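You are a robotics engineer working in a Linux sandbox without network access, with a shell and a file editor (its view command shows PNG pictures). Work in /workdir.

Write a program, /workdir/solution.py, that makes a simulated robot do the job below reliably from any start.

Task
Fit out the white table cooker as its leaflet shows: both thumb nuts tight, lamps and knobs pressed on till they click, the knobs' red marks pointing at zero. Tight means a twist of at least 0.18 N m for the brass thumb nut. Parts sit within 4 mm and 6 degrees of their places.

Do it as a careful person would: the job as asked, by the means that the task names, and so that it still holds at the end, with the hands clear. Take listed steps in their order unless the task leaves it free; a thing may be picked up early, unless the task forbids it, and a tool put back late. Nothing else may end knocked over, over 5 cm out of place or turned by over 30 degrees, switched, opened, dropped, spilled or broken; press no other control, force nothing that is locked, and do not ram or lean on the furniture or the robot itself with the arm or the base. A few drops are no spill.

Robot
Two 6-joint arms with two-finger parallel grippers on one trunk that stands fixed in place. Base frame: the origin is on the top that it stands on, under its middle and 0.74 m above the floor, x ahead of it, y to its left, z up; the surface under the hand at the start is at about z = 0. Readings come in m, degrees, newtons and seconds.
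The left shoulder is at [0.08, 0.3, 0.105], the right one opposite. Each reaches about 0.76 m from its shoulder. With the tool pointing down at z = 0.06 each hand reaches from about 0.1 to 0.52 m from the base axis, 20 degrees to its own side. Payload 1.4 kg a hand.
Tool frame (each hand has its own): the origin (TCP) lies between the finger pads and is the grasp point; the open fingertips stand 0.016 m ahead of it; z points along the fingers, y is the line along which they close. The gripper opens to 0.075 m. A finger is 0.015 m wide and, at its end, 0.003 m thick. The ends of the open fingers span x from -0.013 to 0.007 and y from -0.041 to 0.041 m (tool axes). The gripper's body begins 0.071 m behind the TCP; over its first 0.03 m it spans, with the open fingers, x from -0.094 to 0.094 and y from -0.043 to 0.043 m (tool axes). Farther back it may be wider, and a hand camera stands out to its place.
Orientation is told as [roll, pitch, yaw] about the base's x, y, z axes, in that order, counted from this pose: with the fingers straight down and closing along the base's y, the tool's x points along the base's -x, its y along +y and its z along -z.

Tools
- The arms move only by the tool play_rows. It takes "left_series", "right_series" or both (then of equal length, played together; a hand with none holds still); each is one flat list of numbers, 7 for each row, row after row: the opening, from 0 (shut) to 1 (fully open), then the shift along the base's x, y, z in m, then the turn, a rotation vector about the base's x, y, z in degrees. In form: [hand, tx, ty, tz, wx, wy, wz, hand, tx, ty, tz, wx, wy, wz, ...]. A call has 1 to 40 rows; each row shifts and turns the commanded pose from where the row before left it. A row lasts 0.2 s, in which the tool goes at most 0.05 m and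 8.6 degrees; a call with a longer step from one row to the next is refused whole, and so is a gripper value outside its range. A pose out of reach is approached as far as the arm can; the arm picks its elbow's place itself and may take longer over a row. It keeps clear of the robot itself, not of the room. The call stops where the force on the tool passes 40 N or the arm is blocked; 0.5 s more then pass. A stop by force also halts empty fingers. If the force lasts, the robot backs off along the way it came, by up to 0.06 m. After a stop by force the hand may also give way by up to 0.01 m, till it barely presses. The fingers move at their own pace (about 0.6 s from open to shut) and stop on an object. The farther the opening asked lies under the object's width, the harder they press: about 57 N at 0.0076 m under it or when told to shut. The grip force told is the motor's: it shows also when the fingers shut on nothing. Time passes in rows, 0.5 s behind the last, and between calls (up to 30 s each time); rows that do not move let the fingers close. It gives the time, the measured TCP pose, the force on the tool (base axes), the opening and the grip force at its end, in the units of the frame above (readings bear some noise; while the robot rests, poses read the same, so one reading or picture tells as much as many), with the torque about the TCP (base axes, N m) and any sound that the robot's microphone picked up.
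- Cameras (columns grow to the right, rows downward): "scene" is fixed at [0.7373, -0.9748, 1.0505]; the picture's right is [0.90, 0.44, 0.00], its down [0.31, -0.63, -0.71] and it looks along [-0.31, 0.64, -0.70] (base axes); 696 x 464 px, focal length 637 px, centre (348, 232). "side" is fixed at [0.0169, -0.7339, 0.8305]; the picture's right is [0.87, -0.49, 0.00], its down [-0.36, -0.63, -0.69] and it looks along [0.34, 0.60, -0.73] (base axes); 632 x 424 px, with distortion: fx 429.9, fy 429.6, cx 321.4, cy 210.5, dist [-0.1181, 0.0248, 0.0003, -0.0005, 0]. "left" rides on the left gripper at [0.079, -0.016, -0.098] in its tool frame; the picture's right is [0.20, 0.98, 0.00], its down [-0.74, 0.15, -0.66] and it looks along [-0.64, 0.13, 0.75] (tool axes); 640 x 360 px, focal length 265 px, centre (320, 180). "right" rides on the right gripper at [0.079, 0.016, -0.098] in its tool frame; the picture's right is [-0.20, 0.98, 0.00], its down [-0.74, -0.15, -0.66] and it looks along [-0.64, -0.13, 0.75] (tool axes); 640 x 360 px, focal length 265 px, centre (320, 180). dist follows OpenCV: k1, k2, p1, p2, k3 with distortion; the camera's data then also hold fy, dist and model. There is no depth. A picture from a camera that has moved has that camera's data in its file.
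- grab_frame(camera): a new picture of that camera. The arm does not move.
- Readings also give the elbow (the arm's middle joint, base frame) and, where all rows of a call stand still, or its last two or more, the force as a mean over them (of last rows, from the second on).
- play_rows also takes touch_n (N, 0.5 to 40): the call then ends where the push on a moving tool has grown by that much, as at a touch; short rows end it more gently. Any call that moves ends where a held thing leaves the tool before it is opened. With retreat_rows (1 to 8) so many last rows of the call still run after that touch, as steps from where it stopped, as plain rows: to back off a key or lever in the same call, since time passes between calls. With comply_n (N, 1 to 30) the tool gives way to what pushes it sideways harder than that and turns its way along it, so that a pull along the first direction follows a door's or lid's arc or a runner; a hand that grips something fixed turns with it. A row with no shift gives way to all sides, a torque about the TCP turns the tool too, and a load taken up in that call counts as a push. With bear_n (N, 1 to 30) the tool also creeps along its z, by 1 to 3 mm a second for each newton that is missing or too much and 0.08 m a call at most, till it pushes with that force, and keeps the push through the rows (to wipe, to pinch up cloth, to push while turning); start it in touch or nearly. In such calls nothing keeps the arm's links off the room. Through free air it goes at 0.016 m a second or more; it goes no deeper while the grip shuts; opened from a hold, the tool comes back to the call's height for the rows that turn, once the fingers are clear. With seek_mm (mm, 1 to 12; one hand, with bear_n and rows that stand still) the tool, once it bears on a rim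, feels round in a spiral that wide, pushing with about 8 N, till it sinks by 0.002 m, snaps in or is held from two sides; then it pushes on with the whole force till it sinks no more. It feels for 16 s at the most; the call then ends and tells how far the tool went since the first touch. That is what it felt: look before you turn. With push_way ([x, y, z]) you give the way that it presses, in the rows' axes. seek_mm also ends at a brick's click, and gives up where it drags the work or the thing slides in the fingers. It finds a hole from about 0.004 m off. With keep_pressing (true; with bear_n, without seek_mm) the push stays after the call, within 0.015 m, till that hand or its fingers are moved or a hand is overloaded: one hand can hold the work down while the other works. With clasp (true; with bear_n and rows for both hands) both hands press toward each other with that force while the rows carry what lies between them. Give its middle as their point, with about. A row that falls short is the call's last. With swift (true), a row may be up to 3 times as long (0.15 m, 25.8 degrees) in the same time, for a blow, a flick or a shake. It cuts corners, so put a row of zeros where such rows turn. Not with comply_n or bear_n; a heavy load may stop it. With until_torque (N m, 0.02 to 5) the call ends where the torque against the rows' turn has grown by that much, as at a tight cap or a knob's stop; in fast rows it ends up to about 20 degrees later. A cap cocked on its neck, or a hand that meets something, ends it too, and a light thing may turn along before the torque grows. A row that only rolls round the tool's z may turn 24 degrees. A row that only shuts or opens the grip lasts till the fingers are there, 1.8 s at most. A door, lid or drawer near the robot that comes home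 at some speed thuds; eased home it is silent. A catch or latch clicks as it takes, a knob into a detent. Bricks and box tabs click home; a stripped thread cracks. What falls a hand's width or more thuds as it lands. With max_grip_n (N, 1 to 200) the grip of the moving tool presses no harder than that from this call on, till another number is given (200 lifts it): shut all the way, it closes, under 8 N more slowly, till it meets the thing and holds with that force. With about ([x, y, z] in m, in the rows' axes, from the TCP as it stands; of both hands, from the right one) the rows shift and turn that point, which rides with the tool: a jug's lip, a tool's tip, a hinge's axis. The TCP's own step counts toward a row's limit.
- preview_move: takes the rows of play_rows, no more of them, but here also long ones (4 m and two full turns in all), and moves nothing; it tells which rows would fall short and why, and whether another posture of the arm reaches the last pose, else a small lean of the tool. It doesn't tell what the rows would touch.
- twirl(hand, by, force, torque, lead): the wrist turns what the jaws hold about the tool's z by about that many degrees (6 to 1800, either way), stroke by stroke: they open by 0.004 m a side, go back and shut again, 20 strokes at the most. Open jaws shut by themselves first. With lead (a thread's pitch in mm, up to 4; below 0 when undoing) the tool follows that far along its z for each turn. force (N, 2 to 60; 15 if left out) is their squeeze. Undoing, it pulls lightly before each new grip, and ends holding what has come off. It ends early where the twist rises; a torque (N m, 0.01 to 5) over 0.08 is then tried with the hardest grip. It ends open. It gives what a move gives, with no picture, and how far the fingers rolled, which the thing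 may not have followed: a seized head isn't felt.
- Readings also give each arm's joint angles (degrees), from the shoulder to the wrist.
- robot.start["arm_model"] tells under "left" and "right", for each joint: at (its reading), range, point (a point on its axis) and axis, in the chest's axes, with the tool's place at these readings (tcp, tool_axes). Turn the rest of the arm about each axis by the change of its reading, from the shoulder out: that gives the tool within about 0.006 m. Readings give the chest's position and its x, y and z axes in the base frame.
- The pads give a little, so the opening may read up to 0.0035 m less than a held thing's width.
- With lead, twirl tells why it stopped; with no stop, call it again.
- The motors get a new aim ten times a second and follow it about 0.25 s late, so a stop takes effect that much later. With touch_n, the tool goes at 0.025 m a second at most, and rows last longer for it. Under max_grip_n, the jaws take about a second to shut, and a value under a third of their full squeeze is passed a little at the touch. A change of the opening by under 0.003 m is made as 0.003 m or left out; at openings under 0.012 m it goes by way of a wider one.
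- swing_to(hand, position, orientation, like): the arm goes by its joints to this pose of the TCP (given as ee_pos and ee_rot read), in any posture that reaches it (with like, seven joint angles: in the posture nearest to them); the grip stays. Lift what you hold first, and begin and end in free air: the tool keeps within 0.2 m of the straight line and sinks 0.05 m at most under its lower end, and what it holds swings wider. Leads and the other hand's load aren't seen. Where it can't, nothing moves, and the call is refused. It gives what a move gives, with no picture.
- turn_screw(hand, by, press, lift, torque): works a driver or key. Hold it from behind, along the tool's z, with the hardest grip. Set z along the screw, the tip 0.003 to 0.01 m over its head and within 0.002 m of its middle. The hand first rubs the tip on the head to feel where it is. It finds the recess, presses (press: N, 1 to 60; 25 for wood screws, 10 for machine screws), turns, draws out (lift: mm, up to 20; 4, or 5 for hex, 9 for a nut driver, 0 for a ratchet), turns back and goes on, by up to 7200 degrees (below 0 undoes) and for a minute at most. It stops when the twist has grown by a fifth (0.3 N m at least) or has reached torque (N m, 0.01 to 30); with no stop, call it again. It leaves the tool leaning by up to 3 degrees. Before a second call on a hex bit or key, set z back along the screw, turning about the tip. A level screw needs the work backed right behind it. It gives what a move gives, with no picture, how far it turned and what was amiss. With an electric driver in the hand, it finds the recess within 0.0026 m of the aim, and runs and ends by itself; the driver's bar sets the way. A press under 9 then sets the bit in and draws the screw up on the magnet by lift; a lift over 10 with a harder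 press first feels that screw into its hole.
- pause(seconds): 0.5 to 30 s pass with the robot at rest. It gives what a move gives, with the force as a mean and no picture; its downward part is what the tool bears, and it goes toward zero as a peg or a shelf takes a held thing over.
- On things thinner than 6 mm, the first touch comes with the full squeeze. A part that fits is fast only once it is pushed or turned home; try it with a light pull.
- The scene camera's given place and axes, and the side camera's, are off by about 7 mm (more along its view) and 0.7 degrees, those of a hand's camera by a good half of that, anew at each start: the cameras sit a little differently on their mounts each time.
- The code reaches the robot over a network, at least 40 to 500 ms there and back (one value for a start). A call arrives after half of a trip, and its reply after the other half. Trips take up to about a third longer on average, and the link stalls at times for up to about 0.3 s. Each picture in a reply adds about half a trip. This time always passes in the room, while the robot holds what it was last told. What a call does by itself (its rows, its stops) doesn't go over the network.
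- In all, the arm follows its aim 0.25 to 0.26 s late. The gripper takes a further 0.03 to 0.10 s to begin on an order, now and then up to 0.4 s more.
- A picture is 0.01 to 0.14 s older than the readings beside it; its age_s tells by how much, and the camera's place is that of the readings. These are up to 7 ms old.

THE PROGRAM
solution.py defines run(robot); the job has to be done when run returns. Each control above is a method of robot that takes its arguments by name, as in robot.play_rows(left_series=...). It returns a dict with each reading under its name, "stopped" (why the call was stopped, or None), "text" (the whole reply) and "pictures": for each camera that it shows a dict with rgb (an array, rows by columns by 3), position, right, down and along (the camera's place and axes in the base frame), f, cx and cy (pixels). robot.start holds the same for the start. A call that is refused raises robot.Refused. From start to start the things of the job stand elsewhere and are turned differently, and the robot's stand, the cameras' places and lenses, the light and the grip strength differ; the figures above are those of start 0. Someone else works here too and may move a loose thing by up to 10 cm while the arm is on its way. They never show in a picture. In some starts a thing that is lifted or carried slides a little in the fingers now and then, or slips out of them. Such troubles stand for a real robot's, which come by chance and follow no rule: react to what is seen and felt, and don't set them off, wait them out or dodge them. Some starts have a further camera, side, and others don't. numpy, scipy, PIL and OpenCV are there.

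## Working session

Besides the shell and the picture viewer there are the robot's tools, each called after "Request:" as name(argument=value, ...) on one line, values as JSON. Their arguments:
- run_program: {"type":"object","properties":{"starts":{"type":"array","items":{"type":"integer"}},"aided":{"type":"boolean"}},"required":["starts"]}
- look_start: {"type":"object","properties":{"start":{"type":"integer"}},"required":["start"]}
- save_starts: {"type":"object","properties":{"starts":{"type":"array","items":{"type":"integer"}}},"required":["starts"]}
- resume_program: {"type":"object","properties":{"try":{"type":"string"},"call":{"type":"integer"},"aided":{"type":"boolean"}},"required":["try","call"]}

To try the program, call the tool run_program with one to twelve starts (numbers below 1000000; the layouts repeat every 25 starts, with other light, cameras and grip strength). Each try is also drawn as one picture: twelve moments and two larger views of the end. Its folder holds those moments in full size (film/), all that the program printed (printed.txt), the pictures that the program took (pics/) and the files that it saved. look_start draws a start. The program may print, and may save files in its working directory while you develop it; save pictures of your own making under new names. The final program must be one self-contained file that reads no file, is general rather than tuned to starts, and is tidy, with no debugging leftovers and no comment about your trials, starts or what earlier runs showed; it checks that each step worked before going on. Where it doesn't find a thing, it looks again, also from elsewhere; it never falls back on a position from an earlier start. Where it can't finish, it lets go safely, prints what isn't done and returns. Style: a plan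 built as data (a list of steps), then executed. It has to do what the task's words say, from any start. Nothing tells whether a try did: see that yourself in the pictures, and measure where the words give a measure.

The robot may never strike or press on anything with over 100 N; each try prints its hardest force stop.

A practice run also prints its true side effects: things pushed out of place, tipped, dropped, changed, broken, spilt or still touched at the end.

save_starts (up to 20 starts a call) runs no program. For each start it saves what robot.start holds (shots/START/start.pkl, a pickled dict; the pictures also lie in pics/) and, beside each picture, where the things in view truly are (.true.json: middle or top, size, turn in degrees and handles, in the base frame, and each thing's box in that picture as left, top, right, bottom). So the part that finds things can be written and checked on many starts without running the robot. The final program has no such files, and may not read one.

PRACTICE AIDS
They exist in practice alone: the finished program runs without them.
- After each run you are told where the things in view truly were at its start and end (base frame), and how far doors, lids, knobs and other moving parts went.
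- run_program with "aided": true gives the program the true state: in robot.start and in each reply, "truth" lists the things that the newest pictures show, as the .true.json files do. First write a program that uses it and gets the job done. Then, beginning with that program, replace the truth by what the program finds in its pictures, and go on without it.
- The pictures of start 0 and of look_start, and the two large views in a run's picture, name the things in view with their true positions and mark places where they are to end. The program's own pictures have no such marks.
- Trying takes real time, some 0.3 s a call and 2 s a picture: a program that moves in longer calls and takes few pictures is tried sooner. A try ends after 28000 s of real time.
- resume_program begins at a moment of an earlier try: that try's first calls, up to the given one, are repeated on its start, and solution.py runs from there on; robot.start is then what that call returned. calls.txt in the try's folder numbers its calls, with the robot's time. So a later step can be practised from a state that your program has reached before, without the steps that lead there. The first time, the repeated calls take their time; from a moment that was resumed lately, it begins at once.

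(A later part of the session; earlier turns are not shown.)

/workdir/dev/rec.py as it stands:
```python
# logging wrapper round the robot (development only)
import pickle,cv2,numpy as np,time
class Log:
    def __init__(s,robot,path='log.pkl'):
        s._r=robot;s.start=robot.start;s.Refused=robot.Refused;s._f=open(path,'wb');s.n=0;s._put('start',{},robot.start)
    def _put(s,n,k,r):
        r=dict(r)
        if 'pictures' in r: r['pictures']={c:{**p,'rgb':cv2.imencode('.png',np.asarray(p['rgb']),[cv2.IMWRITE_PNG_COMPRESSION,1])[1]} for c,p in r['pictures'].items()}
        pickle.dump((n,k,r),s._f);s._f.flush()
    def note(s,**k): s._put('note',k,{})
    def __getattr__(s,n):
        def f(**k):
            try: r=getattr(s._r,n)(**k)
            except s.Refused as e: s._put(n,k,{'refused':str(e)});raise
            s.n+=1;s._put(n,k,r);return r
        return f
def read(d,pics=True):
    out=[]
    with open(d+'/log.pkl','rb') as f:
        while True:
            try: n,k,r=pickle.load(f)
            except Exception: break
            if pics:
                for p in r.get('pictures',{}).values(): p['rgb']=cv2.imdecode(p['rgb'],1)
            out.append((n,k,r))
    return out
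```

```bash
cd /workdir; cat src/g_hand.py src/i_plan.py
```

```text
# ------------------------------------------------------------------------------------------------
# Moving a hand
# ------------------------------------------------------------------------------------------------

class Trouble(Exception):
    """Something did not go as planned; what is known has been updated, and the step may be tried again."""


def gripper_points():
    """Points of the fingertips and of the rest of the hand; the last column tells with which finger they move."""
    tips, rest = [], []
    for z in (16, 13, 10, 7, 3, -1, -5, -10, -18, -26, -34, -42, -50, -58, -66):
        front, back, thick, thin = (np.interp(-z, -FINGER[:, 0], FINGER[:, k]) for k in range(1, 5))
        for x in np.linspace(back, front, int((front - back) / (3.5 if z > -12 else 9)) + 2):
            for s, y in itertools.product((1, -1), (0, np.interp(x, (back, front), (thin, thick)) + 0.3)):
                (tips if z > -12 else rest).append((x, s * y, z, s))
    rest += [(x, y, -69, 0) for x in np.linspace(-94, 24, 12) for y in np.linspace(-44, 44, 9)]
    rest += [(79 + x, y, -98 + z, 0) for x in (-15, 0, 15) for y in (-31, -16, 0, 16, 31) for z in (-14, 14)]
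    rest += [(-44 + 50 * math.cos(a), 50 * math.sin(a), z, 0) for a in np.arange(12) * 30 * DEG for z in (-100, -170)]
    return np.array(tips) * [MM, MM, MM, 1], np.array(rest) * [MM, MM, MM, 1]


TIP_POINTS, BODY_POINTS = gripper_points()


def headroom(points, tools, widths, terrain, layer):
    """For each tool frame, the least height of these points of the hand above a layer of the terrain."""
    X = points[:, :3] @ np.swapaxes(tools[:, :3, :3], 1, 2) + tools[:, None, :3, 3]
    X += points[:, 3:] * (tools[:, :3, 1] * np.reshape(widths, (-1, 1)) / 2)[:, None]
    return (X[..., 2] - layer[terrain.cell(X)]).min(1)


class Hand:
    """Drives one arm in its joints, making up for their friction and their steady errors."""

    FRICTION = np.array([0.24, 0.62, 0.45, 0.36, 0.40, 0.38]) * DEG
    SPRINGS = np.array([80.0, 80, 80, 10, 10, 10])
    FULL_WIDTH = 75 * MM

    def __init__(self, robot, name):
        self.robot, self.name, self.side = robot, name, 1 if name == "left" else -1
        mount = inv(self.read_pose(robot.start)) @ camera_frame(robot.start["pictures"][name])
        self.arm = Arm([0.06, 0.3 * self.side, 0.105], mount)
        self.note(robot.start)
        self.sent, self.bias, self.way = self.q.copy(), np.zeros(6), np.zeros(6)
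        self.opening, self.adrift = 1.0, True
        self.held = self.in_hand = None
        self.parked = False
        if TRACE: self.log = []

    def read_pose(self, reply):
        R = Rotation.from_euler("xyz", reply[self.name + "_ee_rot"], degrees=True).as_matrix()
        return frame(R @ DOWN, reply[self.name + "_ee_pos"])

    def note(self, reply):
        self.reply = reply
        self.q = self.arm.solve(self.read_pose(reply))
        self.width = reply[self.name + "_grip_width"]

    @property
    def tool(self):
        return self.arm.tool(self.q, self.way)

    def view(self):
        picture = self.robot.grab_frame(camera=self.name)["pictures"][self.name]
        return View(self.arm, picture, self.way, self.width)

    def lose_track(self):
        """After a stop, the commanded pose is only known to be near the measured one."""
        self.sent, self.adrift = self.q + self.bias, True

    def regain_track(self):
        """In free air: commands the present pose outright, so that the commanded pose is known again."""
        T = self.arm.chain(self.q + self.bias)[0]
        angles = Rotation.from_matrix(T[:3, :3] @ DOWN).as_euler("xyz", degrees=True)
        try:
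            self.sent = self.q + self.bias
            self.note(self.robot.swing_to(hand=self.name, position=T[:3, 3].tolist(), orientation=angles.tolist(),
                                          like=list(self.reply[self.name + "_joint angles"])))
        except self.robot.Refused:
            pass
        self.adrift = False

    def play(self, aims, **options):
        """Plays a row for each aim of the motors, and more where a step is too long."""
        frames = self.arm.chain(np.array([self.sent, *aims]))[0]
        rows = []
        for step in map(gap, frames[1:], frames):
            parts = int(max(norm(step[:3]) / 0.048, norm(step[3:]) / (8.3 * DEG))) + 1
            rows += [[self.opening, *step[:3] / parts, *step[3:] / DEG / parts]] * parts
        if not np.isfinite(rows).all():
            raise Trouble("a pose is out of reach")
        for first in range(0, len(rows), 40):
            self.note(self.robot.play_rows(**{self.name + "_series": np.ravel(rows[first:first + 40]).tolist()},
                                           **options))
            if self.reply["stopped"]:
                self.lose_track()
                raise Trouble(f"the {self.name} arm was stopped: {self.reply['stopped']}")
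        self.sent, self.parked = aims[-1], False

    def load(self, q, force, point=None):
        """How far the aims must lead the joints for the tool to exert a force at one of its points."""
        return force @ self.arm.jacobian(q, point)[:3] / self.SPRINGS

    def weight(self, q):
        if not self.held or not self.held.kind.mass:
            return 0
        return self.load(q, 9.81 * self.held.kind.mass * EZ, apply(self.in_hand, self.held.kind.shape.middle))

    def follow(self, path, pace=1.0, last=0.1, free=True):
        """Runs along postures, easing in and out. In free air it learns from where it ends."""
        path = np.array([self.q, *path])
        frames = self.arm.chain(path)[0]
        steps = np.array(list(map(gap, frames[1:], frames))) if np.isfinite(path).all() else None
        if steps is None:
            raise Trouble("a pose is out of reach")
        sizes = np.maximum(np.linalg.norm(steps[:, :3], axis=1) / 0.036, np.linalg.norm(steps[:, 3:], axis=1) / 0.11)
        length = np.r_[0, np.cumsum(sizes + 1e-6)]
        marks, step = [length[-1]], last
        while marks[-1] > 0:
            marks.append(marks[-1] - step)
            step = min(pace, step + 0.25, 0.25 + 0.5 * marks[-1])
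        aims, trailing = [], self.q
        for mark in marks[-2::-1]:
            q = np.array([np.interp(mark, length, column) for column in path.T])
            trailing = trailing.clip(q - 0.1 * DEG, q + 0.1 * DEG)
            sense = (q - trailing) / (0.1 * DEG)
            self.way = np.where(np.abs(sense) > 0.9, np.sign(sense), self.way)
            aims.append(q + sense * self.FRICTION + self.bias + self.weight(q))
        self.play(aims)
        miss = path[-1] - self.q
        if TRACE: self.log.append((path[-1].copy(), miss.copy(), self.bias.copy(), sense.copy(), free, last, path[-1] - path[0]))
        if free and np.abs(miss).max() < 1.5 * DEG:
            self.bias = (self.bias + miss - 0.65 * miss.clip(-0.35 * DEG, 0.35 * DEG)).clip(-2 * DEG, 2 * DEG)

    def line(self, start, end, count=8):
        """Postures along a straight line of the tool, without its start."""
        step = gap(end, start)
        return self.arm.posture(np.array([moved(start, step * (k + 1) / count) for k in range(count)]), self.way)

    def rise(self, start, height):
        """Postures straight up from a tool frame, as far as the joints allow."""
        path = self.line(start, shift(z=height) @ start)
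        return path[:np.argmin(np.r_[room_in_joints(path) > 0.5 * DEG, False])]

    def clearance(self, tools, terrain, width=None):
        """Least height of the hand, and of what it holds, above the terrain with its margins."""
        width = width or max(self.width, self.opening * self.FULL_WIDTH)
        room = headroom(np.vstack([TIP_POINTS[::3], BODY_POINTS]), tools, width, terrain, terrain.cruise)
        if not self.held:
            return room
        X = apply(self.in_hand, np.vstack([self.held.kind.skin[0], self.held.kind.shape.points[::8]]))
        return np.minimum(room, headroom(np.c_[X, X[:, 0] * 0], tools, width, terrain, terrain.wide))

    def arch(self, start, end, terrain, margin):
        """Postures from one to another, with the shoulder leaning back as far as it takes to pass over things."""
        share = np.r_[0, np.linspace(0, 1, 12 + int(np.abs(end - start).max() / (4 * DEG))), 1]
        path = start + (end - start) * share[:, None]
        for _ in range(12):
            tools = self.arm.tool(path)
            short = (margin - self.clearance(tools, terrain))[1:-1].clip(0, 0.03)
            if short.max() < 2 * MM:
                return path
            lever = np.linalg.norm(tools[1:-1, :2, 3] - self.arm.shoulder[:2], axis=1)
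            back = ndimage.maximum_filter1d(short / np.maximum(lever, 0.2), 5)
            path[1:-1, 1] -= np.maximum(back, ndimage.uniform_filter1d(back, 7))
        return None

    def travel(self, goal, terrain, drop=0.0, margin=12 * MM, **options):
        """Goes up clear of things, over them, and straight down by drop to a tool frame."""
        here = self.tool
        low = margin - self.clearance(here[None], terrain)[0]
        if self.adrift:
            if low > 0:
                self.follow(self.rise(here, low + 5 * MM))
            self.regain_track()
            here, low = self.tool, 0
        up = self.rise(here, low + 3 * MM) if low > 0 else np.zeros((0, 6))
        end = self.arm.posture(goal, self.way)
        drop = max(drop, margin + 3 * MM - self.clearance(goal[None], terrain)[0])
        down = np.vstack([self.rise(goal, drop)[::-1], end]) if drop > 0 else end[None]
        start = up[-1] if len(up) else self.q
        over = self.arch(start, down[0], terrain, margin)
        if over is None:
            halves = [self.arch(a, b, terrain, margin) for a, b in ((start, self.ready()), (self.ready(), down[0]))]
            if any(half is None for half in halves):
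                raise Trouble("there is no free way for the arm")
            over = np.vstack(halves)
        self.follow(np.vstack([up, over, down]), **options)

    def move(self, goal, **options):
        self.follow(self.line(self.tool, goal), **options)

    def lift(self, height):
        """Goes straight up, out of touch with things."""
        path = self.rise(self.tool, height)
        if len(path):
            self.follow(path, last=0.25, free=False)

    def park(self, terrain):
        if not self.parked:
            self.travel(self.arm.tool(self.ready(20)), terrain, last=0.3)
            self.parked = True

    def ready(self, heading=0.0):
        return np.array([heading * self.side, 8, 0, -10, 0, 0]) * DEG

    def set_opening(self, width, **options):
        self.opening = float(np.clip(width / self.FULL_WIDTH, 0, 1))
        self.play([self.sent], **options)

    def push(self, force, point=None, rows=3):
        """Leans on what the tool touches with a force, built up over some rows."""
        aim = self.q + self.bias + self.weight(self.q) + self.load(self.q, force, point)
        self.play([self.sent + (aim - self.sent) * (k + 1) / rows for k in range(rows)])

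    def viewpoints(self, points, count, terrain, taken=(), nearest=0.13, margin=25 * MM, variety=0.0):
        """Tool frames from which these points are best told apart in depth, given the views already taken."""
        rng = np.random.default_rng(len(taken) + count)
        n, mount = 2500, self.arm.mount
        tools = np.tile(np.eye(4), (n, 1, 1))
        tools[:, :3, :3] = (Rotation.from_rotvec(rng.normal(0, 0.3, (n, 3)) * [1, 1, 0]).as_matrix()
                            @ about_axis(2, rng.uniform(-math.pi, math.pi, n)) @ DOWN)
        sight = unit(np.c_[rng.uniform(-0.4, 0.4, n), rng.uniform(-0.35, -0.1, n), np.ones(n)])
        seen = apply(mount, sight * rng.uniform(nearest, nearest + 0.1, (n, 1)))
        tools[:, :3, 3] = points[rng.integers(len(points), size=n)] - np.einsum("nij,nj->ni", tools[:, :3, :3], seen)
        tools = tools[room_in_joints(self.arm.posture(tools)) > 3 * DEG][:500]
        tools = tools[self.clearance(tools, terrain, self.FULL_WIDTH) > margin][:250]
        cameras = np.array([view.frame for view in taken] + list(tools @ mount)).reshape(-1, 4, 4)
        sight = points - cameras[:, None, :3, 3]
        local = sight @ cameras[:, :3, :3]
        u, v = (local[..., k] / np.maximum(local[..., 2], 1e-3) for k in (0, 1))
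        shown = (np.abs(u) < 1.05) & (v > -0.55) & (v < np.where(np.abs(u) < 0.75, 0.08, 0.5))
        rays = unit(sight)
        for back in (8, 16, 28, 45):
            X = points - rays * back * MM
            shown &= X[..., 2] > terrain.height(X)
        weight = shown * np.abs(rays[..., 2]) / np.maximum(np.sum(sight ** 2, -1), nearest ** 2) ** 1.5 * 0.2 ** 3
        gain = weight[..., None, None] * (np.eye(3) - rays[..., :, None] * rays[..., None, :])
        known, gain = gain[:len(taken)].sum(0) + 0.08 * np.eye(3), gain[len(taken):]
        postures, chosen = self.arm.posture(tools), []
        for _ in range(min(count, len(tools))):
            before = np.array([self.q] + [view.q for view in taken] + list(postures[chosen]))
            novelty = np.linalg.norm((postures[:, None] - before) * [0.5, 0.5, 0.5, 1, 2, 0.4], axis=2).min(1)
            chosen.append(np.argmax(np.log(np.linalg.det(known + gain)).mean(1) + variety * novelty))
            known = known + gain[chosen[-1]]
        chosen.sort(key=lambda k: postures[k, 5] * np.sign(-self.q[5]))
        return list(tools[chosen])


# ------------------------------------------------------------------------------------------------
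# The plan, and choosing how to hold a thing
# ------------------------------------------------------------------------------------------------

class Step:
    """One part and its place in the pan's frame (mm).

    engage is how far above its place the part meets what guides it; slack how far above it may be let go.
    host is the step whose part has the hole or the shaft that this one goes on.
    """

    def __init__(self, name, kind, at, engage, slack, finish="lay", host=None):
        self.name, self.kind, self.finish, self.host = name, kind, finish, host
        self.place, self.engage, self.slack = shift(*np.array(at) * MM), engage * MM, slack * MM


def both_sides(name, kind, at, z, *numbers, hosts=(None, None), **options):
    return [Step(f"{word} {name}", kind, (at[0], side * at[1], z), *numbers, host=host, **options)
            for word, side, host in zip(("right", "left"), (-1, 1), hosts)]


REGULATOR_STEPS = both_sides("regulator", REGULATOR, REGULATOR_AT, 8, 6, 2)
PANEL_STEP = Step("control panel", PANEL, (STUD_AT[0], 0, 39), 16, 0)
PLAN = [
    *(Step(f"spring {k + 1}", SPRING, (*at, 8), 10.5, 4) for k, at in enumerate(PEGS_AT)),
    Step("capacitor", CAPACITOR, (*CAPACITOR_AT, 8), 6, 2),
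    Step("terminal block", TERMINAL, (*TERMINAL_AT, 8), 6, 2),
    *REGULATOR_STEPS,
    *both_sides("element", ELEMENT, ELEMENT_AT, 28, 11, 0),
    PANEL_STEP,
    *both_sides("thumb nut", NUT, STUD_AT, 42, 11, 0, finish="screw"),
    Step("orange lamp", LAMPS["orange"], (STUD_AT[0], -LAMP_AT, 25), 17, 6, "press", PANEL_STEP),
    Step("red lamp", LAMPS["red"], (STUD_AT[0], LAMP_AT, 25), 17, 6, "press", PANEL_STEP),
    *both_sides("knob", KNOB, REGULATOR_AT, 43, 12, 0, finish="press", hosts=REGULATOR_STEPS),
]

PARTS = [step.kind for step in PLAN]

HOVER = 30 * MM
GAPS = (4.5 * MM, 2.2 * MM)
STEEPEST = 52 * DEG


def tilt_of(tools):
    return np.arccos(-tools[..., 2, 2].clip(-1, 1))


def backed(tool, distance):
    """The tool frame drawn back as nearly straight up as the plane of its pads allows."""
    return shift(*distance * unit(EZ - tool[:3, 1] * tool[2, 1])) @ tool


def rate(hand, tools, widths, terrain, gap=GAPS[1], hover=HOVER):
    """How well a hand can come down to each tool frame and work its fingers there: 1.5 at best, -9 if not at all."""
    shape, quality = tools.shape[:-2], np.full(tools.shape[:-2], -9.0).ravel()
    tools, widths = tools.reshape(-1, 4, 4), np.broadcast_to(widths, shape).ravel()
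    usable = np.flatnonzero((tilt_of(tools) < STEEPEST) & (np.abs(tools[:, 2, 1]) < 0.45)
                            & (hand.side * tools[:, 1, 3] > -0.27))
    for k in np.array_split(usable, len(usable) // 2000 + 1):
        room = np.minimum(*(room_in_joints(hand.arm.posture(shift(z=z) @ tools[k])) for z in (0, hover)))
        k, room = k[room > 0.5 * DEG], room[room > 0.5 * DEG]
        tips = np.minimum(*(headroom(TIP_POINTS, tools[k], widths[k] + g, terrain, terrain.near) for g in (0, 2 * gap)))
        k, room, tips = k[tips > 0], room[tips > 0], tips[tips > 0]
        body = headroom(BODY_POINTS, tools[k], widths[k] + 2 * gap, terrain, terrain.near)
        cramped = np.minimum(headroom(TIP_POINTS[::3], tools[k], widths[k] + 2 * gap, terrain, terrain.wide),
                             headroom(BODY_POINTS, tools[k], widths[k] + 2 * gap, terrain, terrain.wide))
        quality[k] = np.where(body > 0, 1.5 - 0.45 * (tilt_of(tools[k]) / (45 * DEG)) ** 2
                              - 0.6 * (1 - room / (10 * DEG)).clip(0) - 0.25 * (2.5 - tips / MM).clip(0)
                              - 0.12 * (4 - body / MM).clip(0) - 0.05 * (-cramped / MM).clip(0, 6), -9)
    return quality.reshape(shape)


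class Planner:
    """Weighs the ways of bringing one thing to its place: at once, or by putting it down and taking it anew."""

    GOOD = 0.35

    def __init__(self, hands, step, goal, terrain):
        self.hands, self.step, self.kind, self.terrain = hands, step, step.kind, terrain
        self.goals = np.array([shift(z=z) @ goal @ S for z in sorted({0, step.slack}) for S in step.kind.same])
        self.early = 0.2 * (self.goals[:, 2, 3] - np.tile((goal @ step.kind.same)[:, 2, 3], 2)[:len(self.goals)] > MM)
        self.firm = -0.04 * (self.kind.depths.max() - self.kind.depths) / MM
        self.rng = np.random.default_rng(0)
        self.at_goal = {hand: self.rate_goals(hand, self.kind.grasps, self.kind.widths).max(0) + self.firm
                        for hand in hands}
        self.enough = min(0.2, max(quality.max() for quality in self.at_goal.values()) - 0.5)

    def rate_goals(self, hand, grasps, widths):
        """Quality for each of the goal frames and each grasp."""
        tools = self.goals[:, None] @ grasps
        quality = rate(hand, tools, widths, self.terrain, hover=self.step.engage + 15 * MM) - self.early[:, None]
        if self.step.finish == "screw":
            for angle in (-50 * DEG, 50 * DEG):
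                quality += 0.2 * (rate(hand, tools @ turn(EZ, angle), widths, self.terrain).clip(0) - 1.5)
            quality[tilt_of(tools) > 7 * DEG] = -9
        return quality

    def free_spots(self):
        """The roomiest places on the bench, the boards, the pan's floor and the panel."""
        top = self.terrain.top
        level = (self.terrain.near - cv2.erode(top, np.ones((3, 3), np.uint8)) < 0.3 * MM) & (top > -MM)
        room = cv2.distanceTransform((level & ((top < 10 * MM) | (np.abs(top - 42 * MM) < 2 * MM))).astype(np.uint8),
                                     cv2.DIST_L2, 3) * MM
        spots = grid((0.28, self.goals[0, 1, 3] * 0.1), (0.17, 0.44), 4 * MM).reshape(-1, 3)
        spots[:, 2] = self.terrain.height(spots)
        room, chosen = room[self.terrain.cell(spots)].clip(0, self.kind.shape.reach + 0.04), []
        while room.max() > self.kind.shape.reach * 0.9 + 3 * MM and len(chosen) < 24:
            chosen.append(np.r_[spots[room.argmax()], room.max()])
            room[np.linalg.norm(spots - chosen[-1][:3], axis=1) < 0.06] = 0
        return np.array(chosen).reshape(-1, 4)

    def ways_to_rest(self, grasps, merit):
        """The best ways of letting go over the origin: grasp index, frame at rest, frame at the release."""
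        kind, ways = self.kind, []
        rolls = np.array(turns_about(EZ, 24)) if kind.is_round else np.eye(4)[None]
        for up in kind.rests:
            rests = kind.resting(up) @ (kind.same if kind.spins else kind.same[:, None] @ rolls).reshape(-1, 4, 4)
            if abs(up[2]) > 0.99:
                rests = rests[np.unique(np.round(rests[:, 2, 2]), return_index=True)[1]]
            tools = rests[:, None] @ grasps
            tilt = np.where(np.abs(tools[..., 2, 1]) < 0.15, tilt_of(tools), math.pi)
            score = merit - 0.45 * ((tilt - 15 * DEG).clip(0) / (45 * DEG)) ** 2 + self.rng.uniform(0, 0.1, tilt.shape)
            for i, k in zip(*np.unravel_index(np.argsort(-score, None)[:24], score.shape)):
                corners, middle = apply(rests[i], kind.shape.corners), apply(rests[i], kind.shape.middle)
                ahead = unit(tools[i, k, :3, 2] * [1, 1, 0] + 1e-9)
                tipping = math.atan2((corners[corners[:, 2] < MM] @ ahead).max(), middle[2])
                lean = np.clip(tilt[i, k] - 28 * DEG, 0, min(0.6 * tipping, 30 * DEG))
                leaning = shift(*middle) @ turn(np.cross(ahead, -EZ), lean) @ shift(*-middle) @ rests[i]
                if tilt[i, k] - lean < STEEPEST:
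                    ways.append((k, rests[i], shift(z=-apply(leaning, kind.shape.corners)[:, 2].min()) @ leaning))
        return ways

    def prospects(self, poses):
        """How near a thing at rest in each of these poses is to its place."""
        kind = self.kind
        frames = (poses[:, None] @ kind.same[::3 if kind.spins else 1])[:, :, None]
        rights = np.arccos(-kind.grasps[:, 2, 2].clip(-1, 1)) < 58 * DEG
        value = np.zeros(len(poses))
        for hand in self.hands:
            for bonus, merit in ((1.5, self.at_goal[hand]), (0.2, np.where(rights, 1 + self.firm, -9))):
                tilts = tilt_of(frames @ kind.grasps[::1][merit > self.GOOD]) if (merit > self.GOOD).any() else None
                if tilts is None:
                    continue
                usable = np.flatnonzero(merit > self.GOOD)
                score = merit[usable] - 0.45 * (tilts.min(1) / (45 * DEG)) ** 2 + self.rng.uniform(0, 0.3, len(usable))
                picked = usable[np.argsort(-score, 1)[:, :16]]
                quality = rate(hand, frames @ kind.grasps[picked][:, None], kind.widths[picked][:, None], self.terrain)
                quality = np.minimum(quality.max(1), merit[picked]).max(1)
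                value = np.maximum(value, np.where(quality > self.GOOD, quality + bonus, 0))
        return value

    def stopover(self, hand, grasps, widths, merit):
        """The best way to put the thing down: quality, prospect, grasp index, frames at rest and at the release."""
        ways, spots = self.ways_to_rest(grasps, merit), self.free_spots()
        if not ways or not len(spots):
            return -9, 0, 0, None, None
        index, rests, releases = map(np.array, zip(*ways))
        places = np.array([[shift(*spot[:3]) @ turn(EZ, a * DEG) for a in range(0, 360, 20)] for spot in spots])
        quality = rate(hand, places[:, :, None] @ (releases @ grasps[index]), widths[index], self.terrain, GAPS[0])
        quality = np.minimum(quality - 0.3 * (1 - spots[:, 3, None, None] / spots[0, 3]), merit[index])
        ups = np.round(rests[:, 2, 2])
        picks = []
        for spot, up in itertools.product(range(len(spots)), np.unique(ups)):
            own = np.where(ups == up, quality[spot], -9)
            picks += [(spot, yaw, own[yaw].argmax()) for yaw in np.argsort(-own.max(1))[:8] if own[yaw].max() > 0]
        if not picks:
            return -9, 0, 0, None, None
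        spot, yaw, way = np.array(picks).T
        poses = places[spot, yaw] @ rests[way]
        prospect = self.prospects(poses)
        carried = np.linalg.norm(poses[:, :2, 3] - (self.goals[0, :2, 3] + hand.tool[:2, 3]) / 2, axis=1)
        k = np.argmax(quality[spot, yaw, way] + prospect - 0.5 * carried)
        return (quality[spot[k], yaw[k], way[k]], prospect[k], index[way[k]], poses[k],
                places[spot[k], yaw[k]] @ releases[way[k]])

    def pick(self, pose, shunned=()):
        """The best way to take the thing: score, hand, the tool's frame in the thing's, its width, the finger gap."""
        kind, choices, ratings = self.kind, [], {}
        tools = (pose @ kind.same)[:, None] @ kind.grasps
        for hand in self.hands:
            quality = np.array([rate(hand, tools, kind.widths, self.terrain, gap) - 0.2 * k
                                for k, gap in enumerate(GAPS)])
            for tool in shunned:
                quality -= 0.3 * (np.einsum("skij,ij->sk", tools[..., :3, :3], tool[:3, :3]) > 2.85)
            ratings[hand], best = quality, quality.max((0, 1)) + self.firm
            both = np.minimum(best, self.at_goal[hand])
            k = np.argmax(both + 0.3 * (best + self.at_goal[hand]))
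            choices.append((both[k], hand, k))
        if max(choice[0] for choice in choices) < 0.75:
            for hand in self.hands:
                best = ratings[hand].max((0, 1)) + self.firm
                usable = np.flatnonzero(best > -0.3)
                if len(usable):
                    quality, prospect, k, *_ = self.stopover(hand, kind.grasps[usable], kind.widths[usable], best[usable])
                    choices.append((min(quality, 1.1) - 0.35 + 0.25 * (min(prospect, 2.5) - 2.5), hand, usable[k]))
        score, hand, k = max(choices, key=lambda choice: choice[0])
        gap, same = np.unravel_index(ratings[hand][:, :, k].argmax(), ratings[hand].shape[:2])
        if TRACE: trace("plan", kind.name, ["%.2f %s" % (c[0], c[1].name) for c in choices], "tilt", round(tilt_of(tools[same, k]) / DEG))
        return score, hand, kind.same[same] @ kind.grasps[k], kind.widths[k], GAPS[gap]
```

```bash
cd /workdir; cat src/j_job.py src/k_job.py; cat dev/drive.py dev/lib.py
```

```text
# ------------------------------------------------------------------------------------------------
# Keeping track of the things
# ------------------------------------------------------------------------------------------------

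class Bench:
    """The hands, what they know of the things on the bench, and their ways of looking."""

    def __init__(self, robot):
        self.hands = [Hand(robot, name) for name in HANDS[::-1]]
        self.things, self.pan = [], None

    def others(self, thing):
        return [other for other in self.things if other is not thing]

    def loose(self):
        return [thing for thing in self.things if thing.kind in PARTS and not thing.slot]

    def missing(self):
        kinds = list(PARTS)
        for thing in self.things + [hand.held for hand in self.hands if hand.held]:
            if thing.kind in kinds:
                kinds.remove(thing.kind)
        return kinds

    def make_way(self, hand):
        """Parks the other hand, and gives the terrain."""
        terrain = Terrain(self.things)
        for other in self.hands:
            if other is not hand:
                other.park(terrain)
        return terrain

    def survey(self):
        """Finds the pan, calibrates both arms on it, and finds the bench, the boards and the parts."""
        unknown = Terrain([Thing(BENCH, shift(0.65, z=0.06)), Thing(STAND, np.eye(4))])
        for hand in self.hands:
            hand.park(unknown)
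        views = {hand: self.calibrate(hand, unknown) for hand in self.hands}
        everything = sum(views.values(), [])
        pan = self.pan.pose
        self.things += [Thing(BENCH, find_front_edge(everything, pan)), Thing(STAND, self.hands[0].arm.base)]
        for hand, kind in zip(self.hands, (RACK, BOARD)):
            pose = find_board(kind, views[hand][-7:], self.things, apply(pan, [-0.03, 0.335 * hand.side, 0]))
            if pose is not None:
                self.things.append(Thing(kind, pose))
        self.things += search(PARTS, everything, self.things, pan[:2, 3] - (0.03, 0), (0.23, 0.56))
        self.things += [Thing(REST, shift(*thing.pose[:2, 3]) @ turn(EZ, yaw_of(thing.pose)))
                        for thing in self.things if thing.kind is PANEL]
        if TRACE: self.views = everything; trace("missing", [k.name for k in self.missing()])

    def calibrate(self, hand, terrain):
        calibration, views = Calibration(hand.arm), []
        for x, y in ((0.33, 0.03), (0.33, 0.12), (0.25, 0.0), (0.42, 0.05), (0.33, -0.08)):
            centre = np.array([x, y * hand.side, 0])
            area = grid(centre, (0.14, 0.16), 0.04, 0.07).reshape(-1, 3)
            hand.travel(hand.viewpoints(area, 1, terrain, nearest=0.17, margin=0.05)[0], terrain, margin=0.04)
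            views.append(hand.view())
            seen = calibration.find_pan(views[-1], centre)
            if seen is not None:
                break
        else:
            raise Trouble("the cooker's pan is not to be found")
        if self.pan is None:
            self.pan = Thing(PAN, shift(*seen[:2, 3]) @ turn(EZ, yaw_of(seen)))
            self.things.append(self.pan)
        pan = self.pan.pose
        calibration.add(views[-1], pan, seen)
        bare = Terrain([Thing(BENCH, shift(0.65)), Thing(STAND, np.eye(4)), self.pan])
        bare.cruise = terrain.cruise
        areas = ((-0.04, 0.05), (0.2, 0.14), 7, 1.2), ((0, 0.36), (0.19, 0.15), 7, 0.0)
        for (x, y), half, count, variety in areas:
            area = grid(pan[:2, 3] + (x, y * hand.side), half, 0.03, 0.02).reshape(-1, 3)
            for k, tool in enumerate(hand.viewpoints(area, count, bare, views, 0.15, 0.03, variety)):
                hand.opening = (0.25, 0.6, 1.0)[k % 3] if y < 0.2 else 0.0
                hand.travel(tool, terrain, margin=0.025)
                views.append(hand.view())
                calibration.add(views[-1], pan)
        calibration.finish(views, pan)
        hand.park(terrain)
        return views

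    def look(self, points, count, nearest=0.11, margin=12 * MM, taken=()):
        """Pictures of some points from several sides, taken by the nearer hand."""
        hand = self.hands[int(points[:, 1].mean() > self.pan.pose[1, 3])]
        terrain, views = self.make_way(hand), []
        for tool in hand.viewpoints(points, count, terrain, taken, nearest, margin):
            hand.travel(tool, terrain, margin=margin, last=0.25)
            views.append(hand.view())
        return views

    def inspect(self, thing):
        """Looks closely at how a loose thing lies; forgets it if it is not there."""
        kind, others = thing.kind, self.others(thing)
        points = apply(thing.pose, kind.feet[::12])
        points[:, 2] = points[:, 2].max() + MM
        scenes = {view: Scene(view, others) for view in self.look(points, 3, max(0.11, kind.shape.reach))}
        found = identify([kind], thing.middle, scenes, others, Terrain(others), np.random.default_rng(0), thing.pose)
        if TRACE: trace("inspect", kind.name, found and (round(found.support, 2), mmdeg(gap(found.pose, thing.pose)), found.pose[2, :3]), [show(v, [found or thing]) for v in scenes])
        if not found:
            self.lost(thing)
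        thing.pose, thing.sure = found.pose, True

    def lost(self, thing):
        """Forgets a thing and looks for it round where it was."""
        self.things = self.others(thing)
        self.rescan(thing.middle[:2], (0.13, 0.13))
        raise Trouble(f"the {thing.kind.name} was not where it had been")

    def rescan(self, centre, half, count=6):
        """Looks over an area anew: checks the loose things known there and searches it for the missing ones."""
        terrain = Terrain(self.things)
        points = grid(centre, half, 0.025).reshape(-1, 3)
        points[:, 2] = terrain.near[terrain.cell(points)] + 8 * MM
        points = points[(points[:, 2] > 0) & (points[:, 2] < 0.08) & (points[:, 0] > 0.1)]
        if not len(points):
            return
        views = self.look(points, count, 0.14, 25 * MM)
        scenes = [Scene(view, [thing for thing in self.things if thing not in self.loose()]) for view in views]
        for thing in self.loose():
            gain, area = evidence(thing.kind, thing.pose[None], scenes)
            if area[0] > thing.kind.shape.reach ** 2 and gain[0] < 0.3 * area[0]:
                self.things.remove(thing)
        self.things += search(self.missing(), views, self.things, centre, half)
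        if TRACE: trace("rescan", centre, "missing", [k.name for k in self.missing()], [show(v, self.loose(), False) for v in views])

    def find(self, kind):
        """The loose things of a kind, after searching the whole bench if none is known."""
        for x, y in itertools.product((0.07, -0.13), (-0.36, 0.36, -0.12, 0.12)):
            if any(thing.kind is kind for thing in self.loose()):
                break
            self.rescan(self.pan.pose[:2, 3] + (x, y), (0.13, 0.17))
        things = [thing for thing in self.loose() if thing.kind is kind]
        if not things:
            raise Trouble(f"no {kind.name} is to be found")
        return things

    def sight_pan(self, view, held=()):
        """The move from where the cooker is believed to stand to where this view shows it."""
        pan = self.pan.pose
        firmness = firm_in(view.frame, pan, 1.2 * MM, 0.3 * DEG)
        around = among(self.others(self.pan) + list(held))
        fit = Fit(PAN.shape, pan, [view], firmness, (5, 3, 2, 2), around)
        if TRACE: trace("pan sup %.2f n %.0f" % (fit.support, fit.count), mmdeg(gap(fit.pose @ inv(pan) @ view.tool, view.tool)))
        return fit.pose @ inv(pan)


# ------------------------------------------------------------------------------------------------
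# The job
# ------------------------------------------------------------------------------------------------

class Job(Bench):
    ROUNDS = 12

    def carry_out(self, step):
        """Brings a part to its place, by way of the bench if need be. Tells whether that worked."""
        for _ in range(self.ROUNDS):
            try:
                hand = next((hand for hand in self.hands if hand.held), None) or self.fetch(step)
                planner = Planner(self.hands, step, self.goal(step), Terrain(self.things))
                quality = planner.rate_goals(hand, inv(hand.in_hand)[None], hand.width)[:, 0]
                if TRACE: trace("goal quality", quality.max().round(2))
                if quality.max() > planner.enough:
                    self.fit(hand, step, inv(self.goal(step)) @ planner.goals[quality.argmax()])
                    return True
                self.put_down(hand, planner)
            except Trouble as trouble:
                if not TRACE: print(f"{step.name}: {trouble}")
                if TRACE: trace("TROUBLE", trouble)
                self.recover()
        return False

    def host(self, step):
        return next((thing for thing in self.things if step.host and thing.slot is step.host), None)

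    def goal(self, step):
        """A part's place, shifted along with the part that it goes on."""
        goal = self.pan.pose @ step.place
        if self.host(step):
            goal[:2, 3] = (self.host(step).pose @ inv(step.host.place) @ step.place)[:2, 3]
        return goal

    def recover(self):
        for hand in self.hands:
            if hand.held and hand.width < 4 * MM:
                thing, hand.held = hand.held, None
                print(f"the {thing.kind.name} has slipped out of the {hand.name} hand")
                self.rescan(hand.tool[:2, 3], (0.13, 0.13))

    def fetch(self, step):
        """Takes up a part for a step, and gives the hand that holds it."""
        goal = self.goal(step)
        thing = min(self.find(step.kind), key=lambda thing: norm(thing.middle - goal[:3, 3])
                    + (abs(thing.pose[2, 2]) < 0.99) + len(thing.failed_grasps))
        if not thing.sure and abs(thing.pose[2, 2]) < 0.999:
            self.inspect(thing)
        others = self.others(thing)
        planner = Planner(self.hands, step, goal, Terrain(others))
        score, hand, grasp, width, play = planner.pick(thing.pose, thing.failed_grasps)
        if score < -2:
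            thing.sure = False
            raise Trouble(f"there is no room to take the {thing.kind.name}")
        terrain = self.make_way(hand)
        hand.opening = min((width + 2 * play) / hand.FULL_WIDTH, 1.0)
        hand.travel(backed(thing.pose @ grasp, HOVER), terrain, 15 * MM)
        self.refresh(hand, thing)
        self.grip(hand, thing, grasp, width)
        return hand

    def refresh(self, hand, thing):
        """Takes a picture of a loose thing under the hand, and corrects its place by it."""
        others = self.others(thing)
        firmness = firm_at(thing.kind, thing.pose, [3 * MM, 3 * MM, 0.3 * MM], [0.3 * DEG, 0.3 * DEG, 6 * DEG])
        fit = track(thing.kind, thing.pose, firmness, Scene(hand.view(), others), others)
        if not fit:
            self.inspect(thing)
            raise Trouble(f"the {thing.kind.name} lay otherwise than it had seemed")
        thing.pose = fit.pose

    def grip(self, hand, thing, grasp, width):
        """Comes down round a thing, shuts the fingers and lifts it."""
        tool = thing.pose @ grasp
        thing.failed_grasps.append(tool)
        for attempt in range(3):
            hand.follow(np.vstack([hand.line(hand.tool, backed(tool, 22 * MM), 2), hand.line(backed(tool, 22 * MM), tool)]))
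            off = gap(inv(tool) @ hand.tool, np.eye(4))
            if TRACE: trace("grip off", mmdeg(off))
            if np.all(np.abs(off[:3]) < np.array([2, 2.5, 2]) * MM):
                break
            hand.move(backed(hand.tool, HOVER), free=False)
        else:
            thing.sure = False
            raise Trouble(f"the fingers do not get down round the {thing.kind.name}")
        hand.set_opening(0, max_grip_n=thing.kind.squeeze)
        if TRACE: trace("width %.1f of %.1f force %.0f" % (hand.width / MM, width / MM, hand.reply[hand.name + "_grip_force"]), mmdeg(gap(inv(tool) @ hand.tool, np.eye(4))))
        if not -5 * MM < hand.width - width < 3 * MM:
            self.let_go(hand, width)
            thing.sure = False
            raise Trouble(f"the fingers did not shut on the {thing.kind.name} as they should")
        off = gap(inv(tool) @ hand.tool, np.eye(4))
        hand.held, hand.in_hand = thing, inv(grasp @ moved(np.eye(4), off * [1, 0, 1, 0, 1, thing.kind.is_round]))
        thing.width = hand.width
        self.things.remove(thing)
        hand.lift(HOVER)
        self.see_held(hand, hand.view())
        thing.failed_grasps.pop()

    def see_held(self, hand, view):
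        """Learns from a picture how the hand holds its part."""
        kind, scene = hand.held.kind, Scene(view, self.things)
        pose = view.tool @ hand.in_hand
        for looseness in (1, 3):
            firmness = firm_in(view.tool, pose, np.array([1.5 * looseness, 0.4, looseness]) * MM,
                               np.array([1.5, 4, 5 if kind.is_round else 1.5]) * looseness * DEG)
            fit = track(kind, pose, firmness, scene, self.things)
            if fit:
                if TRACE: trace("in hand", mmdeg(gap(inv(view.tool) @ fit.pose, hand.in_hand)))
                hand.in_hand = inv(view.tool) @ fit.pose
                return

    def let_go(self, hand, width):
        """Opens the fingers just enough and draws them away."""
        if hand.held:
            hand.held.pose = hand.tool @ hand.in_hand
            self.things.append(hand.held)
        hand.set_opening(width + 7 * MM)
        hand.held = None
        hand.move(backed(hand.tool, HOVER), last=0.25, free=False)

    def put_down(self, hand, planner):
        """Puts the part down where it can be taken in a better way."""
        thing, grasp = hand.held, inv(hand.in_hand)
        quality, prospect, _, rest, release = planner.stopover(hand, grasp[None], np.array([hand.width]), np.ones(1))
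        if TRACE: trace("stopover", quality, prospect, rest is not None and rest[:3, 3])
        if rest is None:
            raise Trouble(f"there is no room to put the {thing.kind.name} down")
        hand.travel(shift(z=15 * MM) @ release @ grasp, self.make_way(hand), 15 * MM)
        hand.move(shift(z=-2.5 * MM) @ release @ grasp, free=False)
        self.let_go(hand, hand.width)
        thing.pose, thing.sure = rest, True
        self.refresh(hand, thing)

    def aim(self, hand, step, variant):
        """Takes a picture of the held part over its place, and gives the frame that the part is to reach."""
        view = hand.view()
        seen = self.sight_pan(view, [Thing(hand.held.kind, view.tool @ hand.in_hand)])
        self.see_held(hand, view)
        return seen @ self.goal(step) @ variant

    def fit(self, hand, step, variant):
        """Sets the held part into its place."""
        thing = hand.held
        early = (apply(variant, thing.kind.shape.middle) - thing.kind.shape.middle)[2]
        above = shift(z=step.engage - early + 15 * MM)
        hand.travel(above @ self.goal(step) @ variant @ inv(hand.in_hand), self.make_way(hand), 15 * MM)
        goal = self.aim(hand, step, variant)
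        for attempt in range(10):
            tool = goal @ inv(hand.in_hand)
            if attempt % 2 and MODE == 1:
                hand.note(hand.robot.play_rows(**{hand.name + "_series": [0.0] * 14}, bear_n=5, seek_mm=4, push_way=[0, 0, -1]))
                hand.lose_track()
                if TRACE: trace("SEEK", hand.reply["text"][:400])
            elif attempt % 2 and MODE == 2:
                turns = np.arange(1, 21) * 72 * DEG
                sway = np.r_[np.linspace(2, 7, 17), 4, 2, 0] * MM
                aims = hand.arm.posture(np.array([shift(r * math.cos(a), r * math.sin(a), -4 * MM) @ tool for r, a in zip(sway, turns)]), hand.way)
                hand.play(list(aims + hand.bias + hand.weight(hand.q)))
                if TRACE: trace("WIGGLE")
            else:
                if attempt:
                    hand.move(shift(z=6 * MM) @ above @ tool, free=False, last=0.3)
                    if hand.adrift:
                        hand.regain_track()
                hand.move(shift(z=-2.5 * MM) @ tool, free=False)
            if TRACE: trace("stab", attempt, mmdeg(gap(hand.tool @ hand.in_hand, goal)), hand.reply[hand.name + "_contact_force"])
            goal = self.aim(hand, step, variant)
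            high = (apply(hand.tool @ hand.in_hand, thing.kind.feet) - apply(goal, thing.kind.feet))[:, 2]
            if TRACE: trace("seen", mmdeg(gap(hand.tool @ hand.in_hand, goal)), "high %.1f %.1f early %.0f" % (high.min() / MM, high.max() / MM, early / MM))
            if step.finish == "screw" and high.mean() < step.engage + 5 * MM:
                self.screw(hand, step, goal)
                break
            if step.finish == "press" and high.mean() < step.engage + 5 * MM * (step.kind is KNOB) - 4 * MM * (step.kind is not KNOB):
                if self.press(hand, step, goal):
                    break
            if step.finish == "lay" and high.max() < (step.engage - early) * 0.6:
                break
        else:
            raise Trouble(f"the {thing.kind.name} does not go into its place")
        self.let_go(hand, thing.width)
        self.check(hand, thing, step, variant)

    def press(self, hand, step, goal):
        point = apply(hand.in_hand, hand.held.kind.shape.middle)
        hand.set_opening(0, max_grip_n=200)
        for force in (6, 12, 18, 24, 30):
            hand.push(-force * EZ, point)
            if TRACE: trace("push", force, mmdeg(gap(hand.tool @ hand.in_hand, goal)), hand.reply[hand.name + "_contact_force"], {k: v for k, v in hand.reply.items() if "sound" in k}, hand.reply["text"][:120].replace("\n", " "))
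            if "click" in hand.reply["text"]:
                break
        heard = "click" in hand.reply["text"]
        if TRACE and heard: trace(hand.reply["text"], list(hand.reply))
        hand.push(-EZ, point)
        self.aim(hand, step, np.eye(4))
        return heard

    def screw(self, hand, step, goal):
        for k in range(8):
            hand.note(hand.robot.twirl(hand=hand.name, by=(360, 720, 1800)[min(k, 2)], force=15, torque=0.3, lead=(0.8, 1.5)[MODE % 2]))
            if TRACE: trace("twirl", hand.reply["t"], mmdeg(gap(hand.tool @ hand.in_hand, goal)), hand.reply["stopped"], hand.reply["text"].split("t: ")[0][:500], list(hand.reply) if k == 0 else "")
            view = hand.view()
            seen = self.sight_pan(view) @ self.goal(step)
            pose = shift(z=(hand.tool @ hand.in_hand)[2, 3] - seen[2, 3]) @ seen
            track(NUT, pose, firm_at(NUT, pose, [0.3 * MM, 0.3 * MM, 4 * MM], DEG), Scene(view, self.things), self.things)
            if "twist" in hand.reply["text"] and "no stop" not in hand.reply["text"] and k > 1 and pose[2, 3] < 0.046:
                break
        hand.lose_track()

    def check(self, hand, thing, step, variant):
        """Sees whether a part that was let go sits in its place."""
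        view, others = hand.view(), self.others(thing)
        seen = self.sight_pan(view)
        goal = self.goal(step) @ variant
        goal = shift(z=(self.goal(step)[:3, 3] + thing.kind.shape.middle - apply(goal, thing.kind.shape.middle))[2]) @ goal
        firmness = firm_at(thing.kind, seen @ goal, [3 * MM, 3 * MM, 0.2 * MM], [0.3 * DEG, 0.3 * DEG, 4 * DEG])
        fit = track(thing.kind, seen @ goal, firmness, Scene(view, others), others)
        if TRACE: trace("CHECK", step.name, fit and mmdeg(gap(inv(seen) @ fit.pose, goal)))
        if not fit or norm(gap(fit.pose, seen @ goal)[:2]) > 3 * MM:
            thing.sure = False
            raise Trouble(f"the {thing.kind.name} does not sit in its place")
        thing.pose, thing.slot = inv(seen) @ fit.pose, step
# development driver: runs the job with tracing and checkpoints. cfg in dev/cfg.json: {"resume": "runs/x/ck_N.pkl", "until": step index}
from lib import *
import lib,traceback
from rec import Log
def run(robot):
    cfg=json.load(open('/workdir/dev/cfg.json'));lib.TRACE=True;robot=Log(robot);DEV.robot=robot;DEV.out=open('trace.txt','w');t0=time.time()
    def save(i): pickle.dump((job,i,robot.n),open('ck_%02d.pkl'%i,'wb'));trace('=== checkpoint',i,'call',robot.n,'t %.0f real %.0f'%(job.hands[0].reply['t'] if 0 else max(h.reply['t'] for h in job.hands),time.time()-t0))
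    try:
        if cfg.get('resume'):
            job,first,robot.n=pickle.load(open('/workdir/'+cfg['resume'],'rb'))
            for h in job.hands: h.robot=robot
        else:
            job=Job(robot);job.survey();first=0
            pickle.dump(([(th.kind.name,th.pose) for th in job.things if th.kind not in PARTS+[REST]],job.views,[]),open('survey.pkl','wb'));del job.views;save(0)
        start=os.getcwd().split('start')[-1];lib.MODE=cfg.get('mode',{}).get(start,0)
        for i in [i for i in cfg.get('steps',{}).get(start,range(cfg.get('until',len(PLAN)))) if i>=first]:
            trace('=====',i,PLAN[i].name)
            if not job.carry_out(PLAN[i]): 
                print('NOT DONE',PLAN[i].name)
                if not cfg.get('steps') or any(h.held for h in job.hands): break
            save(i+1)
        if cfg.get('extra'): exec(open('/workdir/'+cfg['extra']).read(),{**lib.__dict__,'job':job,'robot':robot})
        else:
            T=Terrain(job.things)
            for h in job.hands: h.park(T)
    except Exception: traceback.print_exc(file=sys.stdout)
    pickle.dump([h.log for h in job.hands],open('moves.pkl','wb'))
    print('calls',robot.n,'real %.0f cpu %.0f'%(time.time()-t0,time.process_time()))
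# loads the src modules into one namespace
import sys,glob,pickle,json,time,os; sys.path.insert(0,'/workdir/dev')
from mont import mont
for _f in sorted(glob.glob('/workdir/src/[a-z]_*.py')): exec(compile(open(_f).read(),_f,'exec'))
np.set_printoptions(precision=3,suppress=True,linewidth=170)
def bgr(i): return np.ascontiguousarray(i[...,::-1])
KINDS={k.name:k for k in [PAN,BOARD,RACK,REST,STAND,BENCH,*PARTS]}
def _kind(n): return KINDS[n]
def _step(n): return next(s for s in PLAN if s.name==n)
Kind.__reduce__=lambda s:(_kind,(s.name,))
Step.__reduce__=lambda s:(_step,(s.name,))
Hand.__getstate__=lambda s:{k:v for k,v in s.__dict__.items() if k not in('robot',)}
DEV=type('D',(),dict(out=None,n=0,robot=None))
def mmdeg(s): return '['+' '.join('%.1f'%v for v in np.asarray(s)[:3]/MM)+' | '+' '.join('%.1f'%v for v in np.asarray(s)[3:]/DEG)+']'
def trace(*a):
    print('%4d'%(DEV.robot.n if DEV.robot else 0),*a,file=DEV.out or sys.stdout,flush=True)
def draw(view,things,s=1,col=(0,255,0)):
    im=bgr((view.image*view.arm.white).clip(0,255).astype(np.uint8))
    if s!=1: im=cv2.resize(im,None,fx=s,fy=s,interpolation=cv2.INTER_CUBIC)
    for th in things:
        sh,T=th.kind.shape,th.pose
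        k=sh.outline(apply(inv(T),view.eye))[0];X=apply(T,sh.points[k]);X=X[(X-view.eye)@view.frame[:3,2]>.02]
        for u in (view.project(X)+.5)*s-.5:
            if 0<=u[0]<im.shape[1]-1 and 0<=u[1]<im.shape[0]-1: im[int(u[1]+.5),int(u[0]+.5)]=col
    return im
def crop(w,things,X,half=.03,size=300):
    u=w.project(np.array(X));s=size/2/(half/max((X-w.eye)@w.frame[:3,2],.02)*w.focal)
    im=cv2.warpAffine(bgr((w.image*w.arm.white).clip(0,255).astype(np.uint8)),np.array([[s,0,size/2-u[0]*s],[0,s,size/2-u[1]*s]]),(size,size),flags=cv2.INTER_CUBIC)
    for th in things:
        sh,T=th.kind.shape,th.pose
        for p in (w.project(apply(T,sh.points[sh.outline(apply(inv(T),w.eye))[0]]))-u)*s+size/2:
            if 0<=p[0]<size-1 and 0<=p[1]<size-1: im[int(p[1]+.5),int(p[0]+.5)]=(0,255,0)
    return im
def show(view,things,close=True):
    if not DEV.out: return ''
    DEV.n+=1;os.makedirs('dbg',exist_ok=True)
    im=crop(view,things,things[0].middle,things[0].kind.shape.reach+.014,280) if close and things[0].kind.shape.reach<.05 else draw(view,things)
    cv2.putText(im,str(DEV.n),(3,14),0,.5,(0,255,255),1);cv2.imwrite('dbg/%d.jpg'%DEV.n,im,[cv2.IMWRITE_JPEG_QUALITY,92]);return '#%d'%DEV.n
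```

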